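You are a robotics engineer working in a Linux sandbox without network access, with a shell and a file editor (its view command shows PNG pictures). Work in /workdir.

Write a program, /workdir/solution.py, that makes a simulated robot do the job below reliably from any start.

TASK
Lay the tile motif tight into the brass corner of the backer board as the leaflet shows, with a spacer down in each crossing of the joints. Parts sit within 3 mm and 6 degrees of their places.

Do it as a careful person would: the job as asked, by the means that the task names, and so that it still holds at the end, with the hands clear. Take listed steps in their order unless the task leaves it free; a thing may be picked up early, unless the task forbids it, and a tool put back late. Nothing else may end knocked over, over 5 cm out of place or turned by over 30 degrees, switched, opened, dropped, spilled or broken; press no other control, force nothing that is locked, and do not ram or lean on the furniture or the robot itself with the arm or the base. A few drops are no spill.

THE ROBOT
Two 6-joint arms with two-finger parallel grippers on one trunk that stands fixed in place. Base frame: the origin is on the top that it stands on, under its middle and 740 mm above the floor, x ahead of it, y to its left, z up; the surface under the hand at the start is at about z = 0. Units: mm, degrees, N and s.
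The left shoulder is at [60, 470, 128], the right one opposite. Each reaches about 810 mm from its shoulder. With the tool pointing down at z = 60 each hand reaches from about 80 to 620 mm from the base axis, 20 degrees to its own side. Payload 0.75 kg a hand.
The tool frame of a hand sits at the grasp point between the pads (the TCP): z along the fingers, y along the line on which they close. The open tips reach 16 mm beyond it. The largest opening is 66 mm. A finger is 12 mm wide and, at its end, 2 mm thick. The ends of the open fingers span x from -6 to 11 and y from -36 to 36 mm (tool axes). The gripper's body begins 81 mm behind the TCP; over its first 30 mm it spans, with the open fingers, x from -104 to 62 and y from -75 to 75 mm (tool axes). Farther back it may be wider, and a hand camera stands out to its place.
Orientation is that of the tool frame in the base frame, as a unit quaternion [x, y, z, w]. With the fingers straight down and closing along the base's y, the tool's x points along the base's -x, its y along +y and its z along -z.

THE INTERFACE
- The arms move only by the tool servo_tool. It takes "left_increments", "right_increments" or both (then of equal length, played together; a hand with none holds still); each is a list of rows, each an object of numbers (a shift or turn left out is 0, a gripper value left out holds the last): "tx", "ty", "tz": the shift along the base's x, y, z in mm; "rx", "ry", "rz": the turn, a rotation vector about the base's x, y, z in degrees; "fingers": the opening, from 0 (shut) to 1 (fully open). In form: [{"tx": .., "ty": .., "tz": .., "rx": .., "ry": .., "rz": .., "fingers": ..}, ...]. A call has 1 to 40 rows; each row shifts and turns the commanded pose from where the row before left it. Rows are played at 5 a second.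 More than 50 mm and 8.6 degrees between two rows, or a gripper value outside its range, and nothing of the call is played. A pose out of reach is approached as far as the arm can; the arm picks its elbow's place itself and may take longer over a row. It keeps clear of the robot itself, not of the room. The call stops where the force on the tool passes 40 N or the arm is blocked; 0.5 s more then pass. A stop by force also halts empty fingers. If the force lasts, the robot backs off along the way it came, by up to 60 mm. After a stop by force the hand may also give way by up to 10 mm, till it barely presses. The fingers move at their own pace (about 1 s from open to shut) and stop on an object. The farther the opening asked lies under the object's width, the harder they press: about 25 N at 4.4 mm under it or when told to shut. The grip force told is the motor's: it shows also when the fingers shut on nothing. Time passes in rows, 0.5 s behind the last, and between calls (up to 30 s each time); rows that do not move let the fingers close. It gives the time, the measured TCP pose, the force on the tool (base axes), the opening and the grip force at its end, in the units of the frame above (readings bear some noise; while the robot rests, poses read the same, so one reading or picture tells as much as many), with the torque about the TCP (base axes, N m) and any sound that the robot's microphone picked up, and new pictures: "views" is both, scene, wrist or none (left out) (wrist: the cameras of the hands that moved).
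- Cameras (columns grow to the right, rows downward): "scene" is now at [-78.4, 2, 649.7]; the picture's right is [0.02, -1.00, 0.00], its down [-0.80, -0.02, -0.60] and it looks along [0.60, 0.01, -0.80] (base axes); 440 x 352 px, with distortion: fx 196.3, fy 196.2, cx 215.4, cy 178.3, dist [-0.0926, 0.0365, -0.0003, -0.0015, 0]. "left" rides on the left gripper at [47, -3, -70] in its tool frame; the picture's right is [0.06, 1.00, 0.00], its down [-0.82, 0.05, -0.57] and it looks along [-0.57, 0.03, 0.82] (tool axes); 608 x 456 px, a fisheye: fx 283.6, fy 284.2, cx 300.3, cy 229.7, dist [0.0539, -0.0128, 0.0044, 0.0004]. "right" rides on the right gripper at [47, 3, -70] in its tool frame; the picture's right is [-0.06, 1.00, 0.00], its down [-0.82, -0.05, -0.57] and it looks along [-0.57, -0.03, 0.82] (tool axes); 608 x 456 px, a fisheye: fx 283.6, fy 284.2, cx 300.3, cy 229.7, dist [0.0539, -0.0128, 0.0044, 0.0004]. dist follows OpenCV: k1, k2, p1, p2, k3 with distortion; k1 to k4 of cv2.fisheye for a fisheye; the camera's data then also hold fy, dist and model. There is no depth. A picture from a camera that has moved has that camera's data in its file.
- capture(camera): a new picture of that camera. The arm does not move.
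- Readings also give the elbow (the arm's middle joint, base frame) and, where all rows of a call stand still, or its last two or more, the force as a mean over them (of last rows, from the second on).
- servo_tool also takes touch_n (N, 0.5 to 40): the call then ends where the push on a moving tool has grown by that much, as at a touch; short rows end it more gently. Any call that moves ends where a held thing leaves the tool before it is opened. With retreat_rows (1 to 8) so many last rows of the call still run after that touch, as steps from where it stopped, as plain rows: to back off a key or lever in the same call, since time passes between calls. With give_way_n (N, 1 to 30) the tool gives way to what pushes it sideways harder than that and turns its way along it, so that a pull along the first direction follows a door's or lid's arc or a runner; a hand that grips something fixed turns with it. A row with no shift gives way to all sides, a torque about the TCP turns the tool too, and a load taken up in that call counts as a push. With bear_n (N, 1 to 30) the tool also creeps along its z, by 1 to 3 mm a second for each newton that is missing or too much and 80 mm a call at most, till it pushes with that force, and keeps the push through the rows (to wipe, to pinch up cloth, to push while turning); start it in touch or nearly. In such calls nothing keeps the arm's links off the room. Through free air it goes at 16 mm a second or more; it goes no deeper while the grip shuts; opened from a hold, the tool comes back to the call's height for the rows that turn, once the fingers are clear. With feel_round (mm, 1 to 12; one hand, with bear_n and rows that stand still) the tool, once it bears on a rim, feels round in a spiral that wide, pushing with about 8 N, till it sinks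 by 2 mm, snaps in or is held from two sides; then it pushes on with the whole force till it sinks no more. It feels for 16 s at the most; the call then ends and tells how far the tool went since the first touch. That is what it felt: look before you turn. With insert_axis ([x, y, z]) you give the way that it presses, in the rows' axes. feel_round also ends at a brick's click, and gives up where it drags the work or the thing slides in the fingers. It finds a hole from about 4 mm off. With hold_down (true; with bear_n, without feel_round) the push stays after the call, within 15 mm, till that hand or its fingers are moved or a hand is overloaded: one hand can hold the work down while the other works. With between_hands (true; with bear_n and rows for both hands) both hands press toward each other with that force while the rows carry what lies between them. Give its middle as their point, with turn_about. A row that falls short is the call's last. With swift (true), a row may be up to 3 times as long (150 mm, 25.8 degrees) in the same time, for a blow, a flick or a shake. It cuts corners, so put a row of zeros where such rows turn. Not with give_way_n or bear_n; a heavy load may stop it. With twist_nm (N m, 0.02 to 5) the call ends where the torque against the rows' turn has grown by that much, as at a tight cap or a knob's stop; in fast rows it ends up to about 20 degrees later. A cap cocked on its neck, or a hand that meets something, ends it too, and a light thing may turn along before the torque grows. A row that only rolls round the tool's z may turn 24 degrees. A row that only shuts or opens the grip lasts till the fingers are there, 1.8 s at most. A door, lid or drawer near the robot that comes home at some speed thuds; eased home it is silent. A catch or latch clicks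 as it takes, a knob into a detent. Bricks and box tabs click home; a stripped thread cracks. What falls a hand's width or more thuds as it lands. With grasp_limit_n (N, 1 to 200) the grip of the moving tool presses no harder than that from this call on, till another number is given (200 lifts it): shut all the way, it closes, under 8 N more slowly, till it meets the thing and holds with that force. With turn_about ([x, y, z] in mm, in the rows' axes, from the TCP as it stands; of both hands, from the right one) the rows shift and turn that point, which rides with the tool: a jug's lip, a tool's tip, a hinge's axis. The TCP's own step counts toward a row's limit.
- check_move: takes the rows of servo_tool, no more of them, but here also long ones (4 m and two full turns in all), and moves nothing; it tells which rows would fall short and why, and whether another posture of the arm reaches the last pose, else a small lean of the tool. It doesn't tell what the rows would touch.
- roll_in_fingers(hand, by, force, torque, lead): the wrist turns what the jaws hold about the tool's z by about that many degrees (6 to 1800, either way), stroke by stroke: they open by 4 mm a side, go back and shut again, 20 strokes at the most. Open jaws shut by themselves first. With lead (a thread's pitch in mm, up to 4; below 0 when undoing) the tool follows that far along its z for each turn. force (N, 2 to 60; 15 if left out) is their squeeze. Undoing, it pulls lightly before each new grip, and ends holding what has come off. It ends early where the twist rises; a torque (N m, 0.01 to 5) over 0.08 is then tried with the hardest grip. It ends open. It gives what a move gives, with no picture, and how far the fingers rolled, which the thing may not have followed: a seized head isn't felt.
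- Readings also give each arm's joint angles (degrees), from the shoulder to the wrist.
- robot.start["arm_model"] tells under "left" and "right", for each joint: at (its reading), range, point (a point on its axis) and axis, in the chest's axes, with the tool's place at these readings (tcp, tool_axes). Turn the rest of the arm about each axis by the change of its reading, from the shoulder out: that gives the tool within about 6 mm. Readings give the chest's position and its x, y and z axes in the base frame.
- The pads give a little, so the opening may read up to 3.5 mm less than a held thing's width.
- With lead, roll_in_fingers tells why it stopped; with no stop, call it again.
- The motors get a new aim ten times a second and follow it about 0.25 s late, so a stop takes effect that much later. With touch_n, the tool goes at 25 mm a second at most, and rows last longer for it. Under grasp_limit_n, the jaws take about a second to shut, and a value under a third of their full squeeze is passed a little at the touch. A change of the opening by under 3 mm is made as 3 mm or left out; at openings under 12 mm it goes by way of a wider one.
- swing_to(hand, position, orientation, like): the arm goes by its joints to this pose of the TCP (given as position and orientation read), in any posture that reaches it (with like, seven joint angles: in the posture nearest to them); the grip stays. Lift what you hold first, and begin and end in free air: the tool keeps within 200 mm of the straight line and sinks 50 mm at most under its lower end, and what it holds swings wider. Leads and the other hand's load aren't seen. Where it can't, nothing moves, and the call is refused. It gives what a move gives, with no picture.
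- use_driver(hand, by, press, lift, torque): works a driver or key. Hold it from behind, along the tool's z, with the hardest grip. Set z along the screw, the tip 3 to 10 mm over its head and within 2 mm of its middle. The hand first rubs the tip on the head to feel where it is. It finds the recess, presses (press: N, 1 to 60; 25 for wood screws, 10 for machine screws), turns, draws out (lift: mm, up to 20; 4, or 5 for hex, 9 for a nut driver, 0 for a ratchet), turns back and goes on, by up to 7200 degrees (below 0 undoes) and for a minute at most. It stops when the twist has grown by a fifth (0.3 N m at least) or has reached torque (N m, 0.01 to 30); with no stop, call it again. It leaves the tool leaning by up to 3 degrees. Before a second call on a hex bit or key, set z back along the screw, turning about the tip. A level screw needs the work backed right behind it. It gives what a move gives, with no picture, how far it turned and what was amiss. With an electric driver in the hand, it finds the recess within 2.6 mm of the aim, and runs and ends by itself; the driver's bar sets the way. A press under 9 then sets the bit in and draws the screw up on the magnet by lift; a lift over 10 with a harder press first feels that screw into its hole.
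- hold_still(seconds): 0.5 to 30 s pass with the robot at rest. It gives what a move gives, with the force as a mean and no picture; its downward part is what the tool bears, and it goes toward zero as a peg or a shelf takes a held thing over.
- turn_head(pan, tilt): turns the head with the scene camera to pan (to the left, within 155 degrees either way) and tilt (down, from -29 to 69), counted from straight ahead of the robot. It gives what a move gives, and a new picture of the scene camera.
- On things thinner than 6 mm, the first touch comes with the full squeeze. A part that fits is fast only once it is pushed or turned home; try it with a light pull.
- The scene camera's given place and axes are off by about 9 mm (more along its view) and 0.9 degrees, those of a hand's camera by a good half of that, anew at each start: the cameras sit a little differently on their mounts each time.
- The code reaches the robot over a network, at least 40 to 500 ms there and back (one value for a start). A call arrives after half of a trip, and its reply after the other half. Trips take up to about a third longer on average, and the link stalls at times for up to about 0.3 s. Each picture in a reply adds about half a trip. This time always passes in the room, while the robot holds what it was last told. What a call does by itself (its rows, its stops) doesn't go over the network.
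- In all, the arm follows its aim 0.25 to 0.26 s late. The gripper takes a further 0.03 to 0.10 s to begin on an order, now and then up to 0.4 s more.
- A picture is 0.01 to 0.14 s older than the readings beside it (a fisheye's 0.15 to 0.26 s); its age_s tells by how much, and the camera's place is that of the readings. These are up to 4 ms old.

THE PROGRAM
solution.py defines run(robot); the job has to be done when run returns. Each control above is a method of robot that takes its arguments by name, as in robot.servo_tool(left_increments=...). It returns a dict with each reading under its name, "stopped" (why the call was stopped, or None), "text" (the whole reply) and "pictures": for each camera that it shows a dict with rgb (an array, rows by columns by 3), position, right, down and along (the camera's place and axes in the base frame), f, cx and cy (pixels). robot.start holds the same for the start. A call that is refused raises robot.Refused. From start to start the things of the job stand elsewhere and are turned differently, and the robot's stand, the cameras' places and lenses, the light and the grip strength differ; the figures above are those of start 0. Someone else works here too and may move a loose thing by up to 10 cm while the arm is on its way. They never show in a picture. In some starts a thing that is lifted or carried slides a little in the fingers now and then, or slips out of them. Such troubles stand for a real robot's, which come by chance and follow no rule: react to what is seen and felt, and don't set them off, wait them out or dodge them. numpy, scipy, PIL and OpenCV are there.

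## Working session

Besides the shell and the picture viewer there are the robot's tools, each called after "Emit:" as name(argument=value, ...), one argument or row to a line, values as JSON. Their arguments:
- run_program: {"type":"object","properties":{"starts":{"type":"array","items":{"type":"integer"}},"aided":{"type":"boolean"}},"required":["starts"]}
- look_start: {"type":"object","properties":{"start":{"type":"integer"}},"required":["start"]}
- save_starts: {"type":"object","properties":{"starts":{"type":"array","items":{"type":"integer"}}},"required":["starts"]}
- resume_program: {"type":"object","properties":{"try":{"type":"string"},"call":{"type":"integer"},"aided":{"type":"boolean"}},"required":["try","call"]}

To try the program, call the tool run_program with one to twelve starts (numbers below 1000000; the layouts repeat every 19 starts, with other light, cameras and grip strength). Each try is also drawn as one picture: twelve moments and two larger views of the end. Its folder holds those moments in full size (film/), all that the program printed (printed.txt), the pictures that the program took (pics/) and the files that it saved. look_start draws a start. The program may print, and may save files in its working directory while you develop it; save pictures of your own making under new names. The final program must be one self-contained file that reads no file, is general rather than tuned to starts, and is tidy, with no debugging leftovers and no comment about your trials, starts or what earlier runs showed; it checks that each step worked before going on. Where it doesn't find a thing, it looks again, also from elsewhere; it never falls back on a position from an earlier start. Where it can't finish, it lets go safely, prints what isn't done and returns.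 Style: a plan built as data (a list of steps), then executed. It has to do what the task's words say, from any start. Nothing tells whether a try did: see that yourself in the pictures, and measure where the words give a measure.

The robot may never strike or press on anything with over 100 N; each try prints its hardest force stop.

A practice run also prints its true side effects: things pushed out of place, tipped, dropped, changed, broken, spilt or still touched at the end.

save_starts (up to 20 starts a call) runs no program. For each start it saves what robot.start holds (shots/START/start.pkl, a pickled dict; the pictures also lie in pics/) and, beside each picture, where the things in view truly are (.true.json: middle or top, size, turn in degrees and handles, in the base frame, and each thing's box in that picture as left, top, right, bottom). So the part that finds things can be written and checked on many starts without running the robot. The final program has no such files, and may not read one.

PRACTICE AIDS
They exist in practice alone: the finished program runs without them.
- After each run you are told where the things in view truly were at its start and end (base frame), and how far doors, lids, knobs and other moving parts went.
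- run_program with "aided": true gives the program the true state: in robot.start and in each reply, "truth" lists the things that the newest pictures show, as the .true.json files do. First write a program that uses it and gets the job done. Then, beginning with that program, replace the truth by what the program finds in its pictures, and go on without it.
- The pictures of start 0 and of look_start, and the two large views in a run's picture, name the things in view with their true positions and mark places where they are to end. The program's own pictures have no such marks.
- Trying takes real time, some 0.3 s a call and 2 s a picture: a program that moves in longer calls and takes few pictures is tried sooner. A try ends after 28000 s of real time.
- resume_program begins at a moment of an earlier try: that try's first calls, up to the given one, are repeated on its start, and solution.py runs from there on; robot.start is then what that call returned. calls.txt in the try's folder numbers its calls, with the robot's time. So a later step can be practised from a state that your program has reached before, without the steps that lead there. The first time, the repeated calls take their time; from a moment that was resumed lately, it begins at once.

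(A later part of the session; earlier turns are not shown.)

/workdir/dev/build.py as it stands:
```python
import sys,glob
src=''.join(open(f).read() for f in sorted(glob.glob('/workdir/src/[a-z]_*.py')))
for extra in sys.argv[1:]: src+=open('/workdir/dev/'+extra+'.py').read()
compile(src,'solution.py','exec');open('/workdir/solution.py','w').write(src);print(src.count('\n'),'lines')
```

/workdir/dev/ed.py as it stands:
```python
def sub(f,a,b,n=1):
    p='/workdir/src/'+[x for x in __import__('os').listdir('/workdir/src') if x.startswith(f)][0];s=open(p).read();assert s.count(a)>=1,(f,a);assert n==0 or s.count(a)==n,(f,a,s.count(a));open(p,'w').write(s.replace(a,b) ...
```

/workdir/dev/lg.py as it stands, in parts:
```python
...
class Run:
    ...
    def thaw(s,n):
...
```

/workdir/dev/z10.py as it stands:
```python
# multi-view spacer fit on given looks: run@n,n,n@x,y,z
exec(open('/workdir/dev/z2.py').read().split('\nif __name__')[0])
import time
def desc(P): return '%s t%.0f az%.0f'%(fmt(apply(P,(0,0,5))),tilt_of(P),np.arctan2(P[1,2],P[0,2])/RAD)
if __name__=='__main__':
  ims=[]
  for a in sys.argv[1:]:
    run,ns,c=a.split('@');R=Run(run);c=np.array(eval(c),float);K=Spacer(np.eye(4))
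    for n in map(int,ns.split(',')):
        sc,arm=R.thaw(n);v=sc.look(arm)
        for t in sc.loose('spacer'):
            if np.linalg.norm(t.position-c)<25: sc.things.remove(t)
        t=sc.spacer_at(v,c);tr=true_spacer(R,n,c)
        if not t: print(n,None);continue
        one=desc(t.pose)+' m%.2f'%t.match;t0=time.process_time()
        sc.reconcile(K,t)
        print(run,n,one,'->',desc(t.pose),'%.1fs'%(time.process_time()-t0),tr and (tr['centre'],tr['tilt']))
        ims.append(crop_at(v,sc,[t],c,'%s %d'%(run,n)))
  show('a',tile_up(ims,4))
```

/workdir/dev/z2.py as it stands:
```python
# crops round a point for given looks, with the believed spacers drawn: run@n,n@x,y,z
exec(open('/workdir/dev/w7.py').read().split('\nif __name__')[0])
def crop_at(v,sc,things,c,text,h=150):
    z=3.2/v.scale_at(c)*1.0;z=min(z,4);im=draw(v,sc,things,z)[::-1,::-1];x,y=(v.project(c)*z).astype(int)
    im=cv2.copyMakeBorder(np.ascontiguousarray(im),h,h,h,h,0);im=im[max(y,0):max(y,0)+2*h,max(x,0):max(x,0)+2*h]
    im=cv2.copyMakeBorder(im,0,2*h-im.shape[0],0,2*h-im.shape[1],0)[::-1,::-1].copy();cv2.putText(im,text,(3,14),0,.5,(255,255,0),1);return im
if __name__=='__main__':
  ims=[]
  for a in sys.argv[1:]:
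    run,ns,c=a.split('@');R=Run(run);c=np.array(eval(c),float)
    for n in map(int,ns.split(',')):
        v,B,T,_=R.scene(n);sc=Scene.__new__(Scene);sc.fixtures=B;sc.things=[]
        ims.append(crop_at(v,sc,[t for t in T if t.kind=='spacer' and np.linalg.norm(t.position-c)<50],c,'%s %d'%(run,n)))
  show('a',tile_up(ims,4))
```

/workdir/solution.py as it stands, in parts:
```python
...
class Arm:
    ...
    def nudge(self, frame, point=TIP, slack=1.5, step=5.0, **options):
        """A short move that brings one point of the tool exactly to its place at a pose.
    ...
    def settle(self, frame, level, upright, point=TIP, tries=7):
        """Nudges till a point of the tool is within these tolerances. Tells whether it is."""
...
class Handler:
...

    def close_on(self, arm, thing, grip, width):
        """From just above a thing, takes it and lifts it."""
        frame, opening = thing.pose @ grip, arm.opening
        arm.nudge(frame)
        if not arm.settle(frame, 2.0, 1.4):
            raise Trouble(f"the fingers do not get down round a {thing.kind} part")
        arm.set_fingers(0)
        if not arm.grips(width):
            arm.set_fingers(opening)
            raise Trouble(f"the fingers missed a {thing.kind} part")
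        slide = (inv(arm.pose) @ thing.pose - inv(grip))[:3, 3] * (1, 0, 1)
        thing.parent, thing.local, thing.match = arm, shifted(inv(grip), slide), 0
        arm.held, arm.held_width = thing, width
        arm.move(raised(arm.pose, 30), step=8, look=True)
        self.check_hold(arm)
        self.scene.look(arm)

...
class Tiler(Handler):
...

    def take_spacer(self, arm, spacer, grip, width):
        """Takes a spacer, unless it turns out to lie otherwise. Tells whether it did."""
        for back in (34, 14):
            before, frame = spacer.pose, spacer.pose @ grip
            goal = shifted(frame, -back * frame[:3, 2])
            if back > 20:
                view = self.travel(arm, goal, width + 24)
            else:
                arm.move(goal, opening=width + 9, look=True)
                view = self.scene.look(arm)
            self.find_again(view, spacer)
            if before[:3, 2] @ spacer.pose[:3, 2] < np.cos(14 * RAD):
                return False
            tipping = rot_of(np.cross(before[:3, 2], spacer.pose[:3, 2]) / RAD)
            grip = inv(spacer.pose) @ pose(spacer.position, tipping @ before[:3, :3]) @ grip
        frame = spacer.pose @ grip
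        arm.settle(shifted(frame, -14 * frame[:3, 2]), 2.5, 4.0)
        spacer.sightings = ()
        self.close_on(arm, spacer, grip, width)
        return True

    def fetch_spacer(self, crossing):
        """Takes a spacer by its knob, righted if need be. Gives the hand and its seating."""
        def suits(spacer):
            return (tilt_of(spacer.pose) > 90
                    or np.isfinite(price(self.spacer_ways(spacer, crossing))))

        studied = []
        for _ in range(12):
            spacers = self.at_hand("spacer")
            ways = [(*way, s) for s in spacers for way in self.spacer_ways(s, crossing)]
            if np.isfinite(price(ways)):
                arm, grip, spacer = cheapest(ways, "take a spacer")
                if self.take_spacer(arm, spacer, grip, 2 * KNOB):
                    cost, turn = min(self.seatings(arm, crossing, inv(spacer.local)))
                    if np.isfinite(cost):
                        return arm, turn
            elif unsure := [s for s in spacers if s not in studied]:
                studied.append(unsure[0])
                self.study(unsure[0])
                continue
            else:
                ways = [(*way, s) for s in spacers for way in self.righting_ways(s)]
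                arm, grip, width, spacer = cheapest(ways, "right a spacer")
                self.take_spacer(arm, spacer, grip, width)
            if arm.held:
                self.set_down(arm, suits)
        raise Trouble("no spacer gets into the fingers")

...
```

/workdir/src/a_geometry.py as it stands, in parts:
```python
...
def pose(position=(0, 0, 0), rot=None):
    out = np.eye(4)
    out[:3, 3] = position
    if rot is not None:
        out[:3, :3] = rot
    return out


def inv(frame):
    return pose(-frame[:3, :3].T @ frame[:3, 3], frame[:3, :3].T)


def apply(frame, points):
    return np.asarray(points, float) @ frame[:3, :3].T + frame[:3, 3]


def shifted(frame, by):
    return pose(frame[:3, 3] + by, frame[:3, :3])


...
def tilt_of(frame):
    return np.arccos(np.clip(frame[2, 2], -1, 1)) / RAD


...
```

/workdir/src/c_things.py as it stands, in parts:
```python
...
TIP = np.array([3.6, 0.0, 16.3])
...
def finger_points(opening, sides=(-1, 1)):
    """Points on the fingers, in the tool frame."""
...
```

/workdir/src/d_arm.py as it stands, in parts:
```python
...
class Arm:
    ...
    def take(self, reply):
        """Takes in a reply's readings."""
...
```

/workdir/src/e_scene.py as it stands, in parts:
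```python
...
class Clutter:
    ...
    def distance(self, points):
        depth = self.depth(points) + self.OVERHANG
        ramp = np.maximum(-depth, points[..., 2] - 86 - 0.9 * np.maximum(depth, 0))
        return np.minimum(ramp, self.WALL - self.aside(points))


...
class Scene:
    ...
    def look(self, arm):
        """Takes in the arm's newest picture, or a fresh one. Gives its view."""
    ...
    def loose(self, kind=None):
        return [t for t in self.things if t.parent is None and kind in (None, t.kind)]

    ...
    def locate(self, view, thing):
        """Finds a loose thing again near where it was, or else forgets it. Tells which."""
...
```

View /workdir/view/a.png

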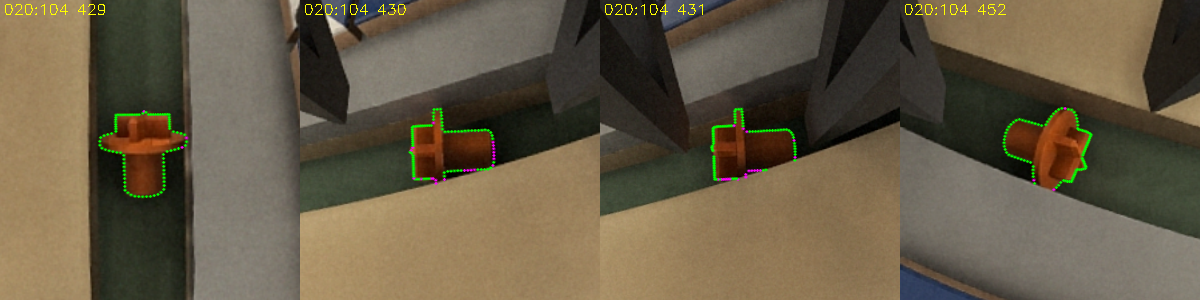

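View /workdir/view/b.png

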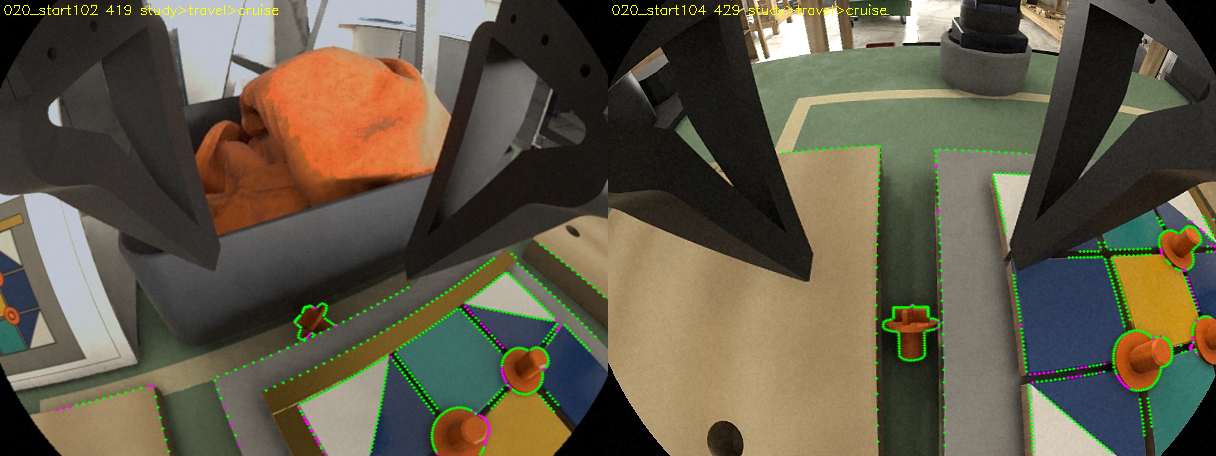

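```bash
cd /workdir; cat > dev/z13.py <<'EOF'
# at "do not get down": the wanted frame (cheapest righting way) vs. where the hand was
exec(open('/workdir/dev/z10.py').read().split('\nif __name__')[0])
for run in sys.argv[1:]:
  R=Run(run)
  for l in R.log:
    if l['what']=='trouble' and 'get down round a spacer' in l['text']:
        n=l['n'];m=max(k for k in R.states if k<n-3 and R.states[k][0]['what']=='look');sc,arm=R.thaw(m);v=sc.look(arm);tip=apply(arm.pose,TIP)
        t=min(sc.loose('spacer'),key=lambda t:np.linalg.norm(t.position-tip));sc.locate(v,t);goal=shifted(arm.pose,14*arm.pose[:3,2])
        out=[]
        for k in range(m+1,n+1):
            arm.take(dict(R.calls[k]['r'],pictures=None));out.append(fmt(apply(inv(goal),apply(arm.pose,TIP))-TIP)+fmt(R.calls[k]['r'][arm.side+'_wrist_force'],0))
        P=apply(arm.pose,finger_points(arm.opening))
        print(run,n,'y_z %.2f'%arm.pose[2,1],'lean %.0f'%(180-tilt_of(arm.pose)),'low %.1f'%P[:,2].min(),'boards',[round(b.distance(P).min(),1) for b in sc.boards],'spacer %.1f'%t.distance(P).min(),'tip in spacer',fmt(apply(inv(t.pose),apply(arm.pose,TIP))),'\n     ',*out[-4:])
EOF
python3 dev/z13.py 020:104 019:92
```

```text
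020:104 439 y_z 0.44 lean 27 low 4.5 boards [np.float64(1.0), np.float64(260.8), np.float64(0.4)] spacer 4.0 tip in spacer (-2.3 0.5 4.7) 
      (0.8 -0.3 -7.7)(-4 -9 8) (0.4 -1.0 -7.0)(5 0 12) (1.0 -0.5 -7.4)(-4 -11 6) (0.6 -1.2 -6.7)(6 -0 12)
020:104 461 y_z -0.11 lean 15 low 12.8 boards [np.float64(0.3), np.float64(263.9), np.float64(1.0)] spacer 1.5 tip in spacer (-5.8 1.2 4.7) 
      (-0.6 1.6 -9.8)(2 -7 20) (-0.6 1.6 -9.7)(2 -7 19) (-0.6 1.5 -9.7)(1 -6 17) (-0.6 1.5 -9.7)(-1 -8 17)
020:104 483 y_z 0.07 lean 23 low 9.5 boards [np.float64(0.5), np.float64(265.5), np.float64(0.6)] spacer 1.3 tip in spacer (-3.0 0.1 4.9) 
      (1.0 -1.5 -4.6)(-1 -8 16) (1.0 -1.5 -4.6)(-3 -11 12) (1.0 -1.5 -4.6)(-3 -10 13) (1.0 -1.5 -4.6)(-1 -8 13)
020:104 505 y_z -0.44 lean 26 low 3.8 boards [np.float64(-0.3), np.float64(263.2), np.float64(1.4)] spacer 2.5 tip in spacer (0.3 3.9 3.1) 
      (3.1 -0.6 -4.4)(4 5 10) (3.2 -0.7 -4.4)(8 6 11) (3.3 -0.6 -4.3)(8 9 10) (3.4 -0.5 -4.2)(8 9 10)
020:104 527 y_z 0.07 lean 21 low 10.1 boards [np.float64(0.6), np.float64(264.6), np.float64(0.2)] spacer 2.0 tip in spacer (-1.9 -0.6 2.7) 
      (0.2 -0.5 -6.1)(-5 -12 14) (0.3 -0.5 -6.0)(-3 -10 15) (0.3 -0.5 -6.0)(-4 -12 15) (0.3 -0.5 -6.0)(-4 -11 15)
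020:104 549 y_z -0.47 lean 28 low 2.6 boards [np.float64(0.6), np.float64(261.0), np.float64(0.4)] spacer 2.0 tip in spacer (-2.4 -0.3 2.7) 
      (0.3 -0.6 -3.2)(-4 -7 6) (0.7 -0.2 -2.9)(5 5 10) (0.8 -0.1 -2.9)(5 4 12) (0.9 -0.1 -2.9)(7 4 12)
019:92 353 y_z -0.10 lean 33 low 11.4 boards [np.float64(0.6), np.float64(220.5), np.float64(2.1)] spacer 3.2 tip in spacer (0.1 -4.5 2.2) 
      (-0.1 -1.2 -9.9)(-12 -7 16) (0.0 -1.2 -9.8)(-13 -8 18) (0.0 -1.3 -9.9)(-12 -7 17) (0.1 -1.4 -9.9)(-12 -8 16)
019:92 376 y_z 0.03 lean 24 low 8.5 boards [np.float64(0.3), np.float64(230.9), np.float64(1.1)] spacer 3.7 tip in spacer (-0.0 1.3 1.4) 
      (0.5 1.2 -2.6)(-2 4 10) (0.1 0.8 -2.6)(-4 -5 6) (0.1 0.9 -2.6)(-1 3 9) (0.1 1.1 -2.6)(-4 3 11)
019:92 399 y_z 0.01 lean 25 low 11.9 boards [np.float64(0.9), np.float64(231.4), np.float64(2.2)] spacer 2.6 tip in spacer (-1.5 2.0 2.2) 
      (-0.8 -1.2 -6.1)(-9 -3 15) (-0.5 -0.8 -6.1)(-14 -11 14) (-0.6 -0.9 -6.2)(-15 -12 15) (-0.4 -1.0 -6.2)(-14 -12 14)
019:92 422 y_z 0.06 lean 32 low 7.6 boards [np.float64(1.2), np.float64(227.4), np.float64(1.0)] spacer 3.7 tip in spacer (-0.8 1.8 -0.7) 
      (0.1 -0.4 -3.4)(-6 -7 6) (0.4 -0.1 -2.9)(-4 -1 9) (-0.7 -0.4 -1.8)(-5 -7 8) (-0.8 -0.3 -1.6)(-3 2 10)
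```

```bash
cd /workdir; cat > /tmp/e1.py <<'EOF'
exec(open('/workdir/dev/ed.py').read())
sub('f','''    def close_on(self, arm, thing, grip, width):
        """From just above a thing, takes it and lifts it."""
        frame, opening = thing.pose @ grip, arm.opening
        arm.nudge(frame)
        if not arm.settle(frame, 2.0, 1.4):
''','''    def close_on(self, arm, thing, grip, width, leeway=0.0):
        """From just above a thing, takes it and lifts it. The fingers may stop leeway too high."""
        frame, opening = thing.pose @ grip, arm.opening
        arm.nudge(frame)
        arm.settle(frame, 2.0, 1.4)
        if not arm.settle(frame, 2.0 + leeway / 2, 1.4 + leeway, tries=0):
''')
sub('f','def take_spacer(self, arm, spacer, grip, width):','def take_spacer(self, arm, spacer, grip, width, leeway=0.0):')
sub('f','self.close_on(arm, spacer, grip, width)','self.close_on(arm, spacer, grip, width, leeway)')
sub('f','                self.take_spacer(arm, spacer, grip, width)\n','                self.take_spacer(arm, spacer, grip, width, leeway=6.0)\n')
EOF
python3 /tmp/e1.py; diff -r old/src_019 src; python3 dev/build.py; awk 'length>100' solution.py
```

```text
diff -r old/src_019/a_geometry.py src/a_geometry.py
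6a7
> import copy
114a116,122
> 
> 
> def meeting(starts, ends):
>     """Where the lines through these points meet best: near their ends, if they run alike."""
>     rays = unit(np.subtract(ends, starts))
>     across = 1.01 * np.eye(3) - rays[:, :, None] * rays[:, None]
>     return np.linalg.solve(across.sum(0), np.einsum("nij,nj->i", across, ends))
diff -r old/src_019/c_things.py src/c_things.py
195a196,197
>     # The near views that have shown it since it was last touched, each with the pose it gave.
>     sightings = ()
275a278,280
> # In a hole or a joint it can be turned in any way.
> SPACER_TURNS = [rot_z(a) @ rot_y(tilt) @ rot_z(spin) for tilt in range(10, 180, 16)
>                 for a in np.arange(0, 360, 17 / np.sin(tilt * RAD)) for spin in (0, 45)]
diff -r old/src_019/e_scene.py src/e_scene.py
428c428,430
<         spacer = max(found, key=lambda s: s.match)
---
>             spacer = max(found, key=lambda s: s.match)
>             if view.scale_at(point) > 1.5:
>                 spacer.sightings = [(copy.copy(view), spacer.pose)]
430a433,459
>     def reconcile(self, known, spacer):
>         """Where its last views leave a spacer in doubt, fits it to them all, however it lies."""
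>         known.sightings = [(view, frame) for view, frame in [*known.sightings, *spacer.sightings]
>                            if np.linalg.norm(frame[:2, 3] - spacer.position[:2]) < 25][-4:]
>         axes = np.array([frame[:3, 2] for _, frame in known.sightings])
>         if len(axes) < 3 or ((axes @ axes.T).min() > np.cos(14 * RAD) and spacer.match > 0.78):
>             return
>         views, frames = zip(*known.sightings)
>         middle = meeting([view.eye for view in views], [apply(frame, 4 * UP) for frame in frames])
>         frames = [pose(middle - 4 * rot[:, 2], rot) for rot in SPACER_TURNS]
>         found = [(self.fit_in_turn(views, spacer.pose, [0.3])[0] + 0.02, spacer.pose)]
>         for view in views:
>             for frame in search(view, [spacer], frames, 3, 1.5, self.standing())[:4]:
>                 found.append(self.fit_in_turn(views, frame, [8, 4, 0.3]))
>         upturned = max(found, key=lambda pair: pair[0])[1] @ pose(2 * UP, rot_x(180))
>         found.append(self.fit_in_turn(views, upturned, [4, 0.3]))
>         spacer.pose = max(found, key=lambda pair: pair[0])[1]
> 
>     def fit_in_turn(self, views, frame, plays):
>         """Fits a spacer to the views, once for each play in its turn. Gives its credit and pose."""
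>         spacer, matches = Spacer(frame), []
>         for play, view in itertools.product(plays, views):
>             self.refit(view, spacer, [1.2] * 3 + [play] * 3, 2)
>             matches.append(spacer.match)
>         sunk = max(-self.room(apply(spacer.pose, spacer.hull)), 0)
>         return np.mean(matches[-len(views):]) - sunk / 300, spacer.pose
> 
436a466,467
>             if found:
>                 self.reconcile(thing, found)
diff -r old/src_019/f_work.py src/f_work.py
193,194c193,194
<     def close_on(self, arm, thing, grip, width):
<         """From just above a thing, takes it and lifts it."""
---
>     def close_on(self, arm, thing, grip, width, leeway=0.0):
>         """From just above a thing, takes it and lifts it. The fingers may stop leeway too high."""
197c197,198
<         if not arm.settle(frame, 2.0, 1.4):
---
>         arm.settle(frame, 2.0, 1.4)
>         if not arm.settle(frame, 2.0 + leeway / 2, 1.4 + leeway, tries=0):
635c636
<     def take_spacer(self, arm, spacer, grip, width):
---
>     def take_spacer(self, arm, spacer, grip, width, leeway=0.0):
652c653,654
<         self.close_on(arm, spacer, grip, width)
---
>         spacer.sightings = ()
>         self.close_on(arm, spacer, grip, width, leeway)
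678c680
<                 self.take_spacer(arm, spacer, grip, width)
---
>                 self.take_spacer(arm, spacer, grip, width, leeway=6.0)
2496 lines
```

```bash
cd /workdir; cp -r src old/src_021; grep -n -i -E "print|open\(|pickle|truth|debug|trial|start [0-9]" solution.py; timeout 500 python3 dev/mock.py 5 2>&1 | tail -3; md5sum solution.py
```

```text
1225:        """How far points lie within the footprint of the tall things."""
2482:            print(f"{name}: {trouble}")
2494:            print("Not done:", "; ".join(name for name, _, _ in PLAN[max(setbacks):-1]))
2496:    print("The motif is laid and its spacers are set.")
    self.close_on(arm, spacer, grip, width, leeway)
    ~~~~~~~~~~~~~^^^^^^^^^^^^^^^^^^^^^^^^^^^^^^^^^^
TypeError: setup.<locals>.close_on() takes 4 positional arguments but 5 were given
c3d2158aa9ac0792a47d91604907fcd2  solution.py
```

```bash
cd /workdir; grep -n "close_on" dev/mock.py
```

```text
60:    co=w.close_on
61:    def close_on(arm,thing,grip,width):
63:    rb.notes=[];w.close_on=close_on
```

```bash
cd /workdir; sed -i '61,62s/grip,width)/grip,width,*more)/g' dev/mock.py; sed -n 61,62p dev/mock.py; timeout 500 python3 dev/mock.py 5 2>&1 | tail -3; md5sum solution.py
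```

```text
    def close_on(arm,thing,grip,width,*more):
        rb.width=width;rb.notes.append('%s%s%d'%(arm.side[0],thing.kind[0],tilt_of(thing.pose)));co(arm,thing,grip,width,*more)
5 sim 643 s, 326 calls, 205 pics, cpu 25 lc0 lt15 rc0 lb0 ly0 rb0 lc0 rt0 lc18 rs0 rs0 rs0 rs180 rs116 rs54
c3d2158aa9ac0792a47d91604907fcd2  solution.py
```

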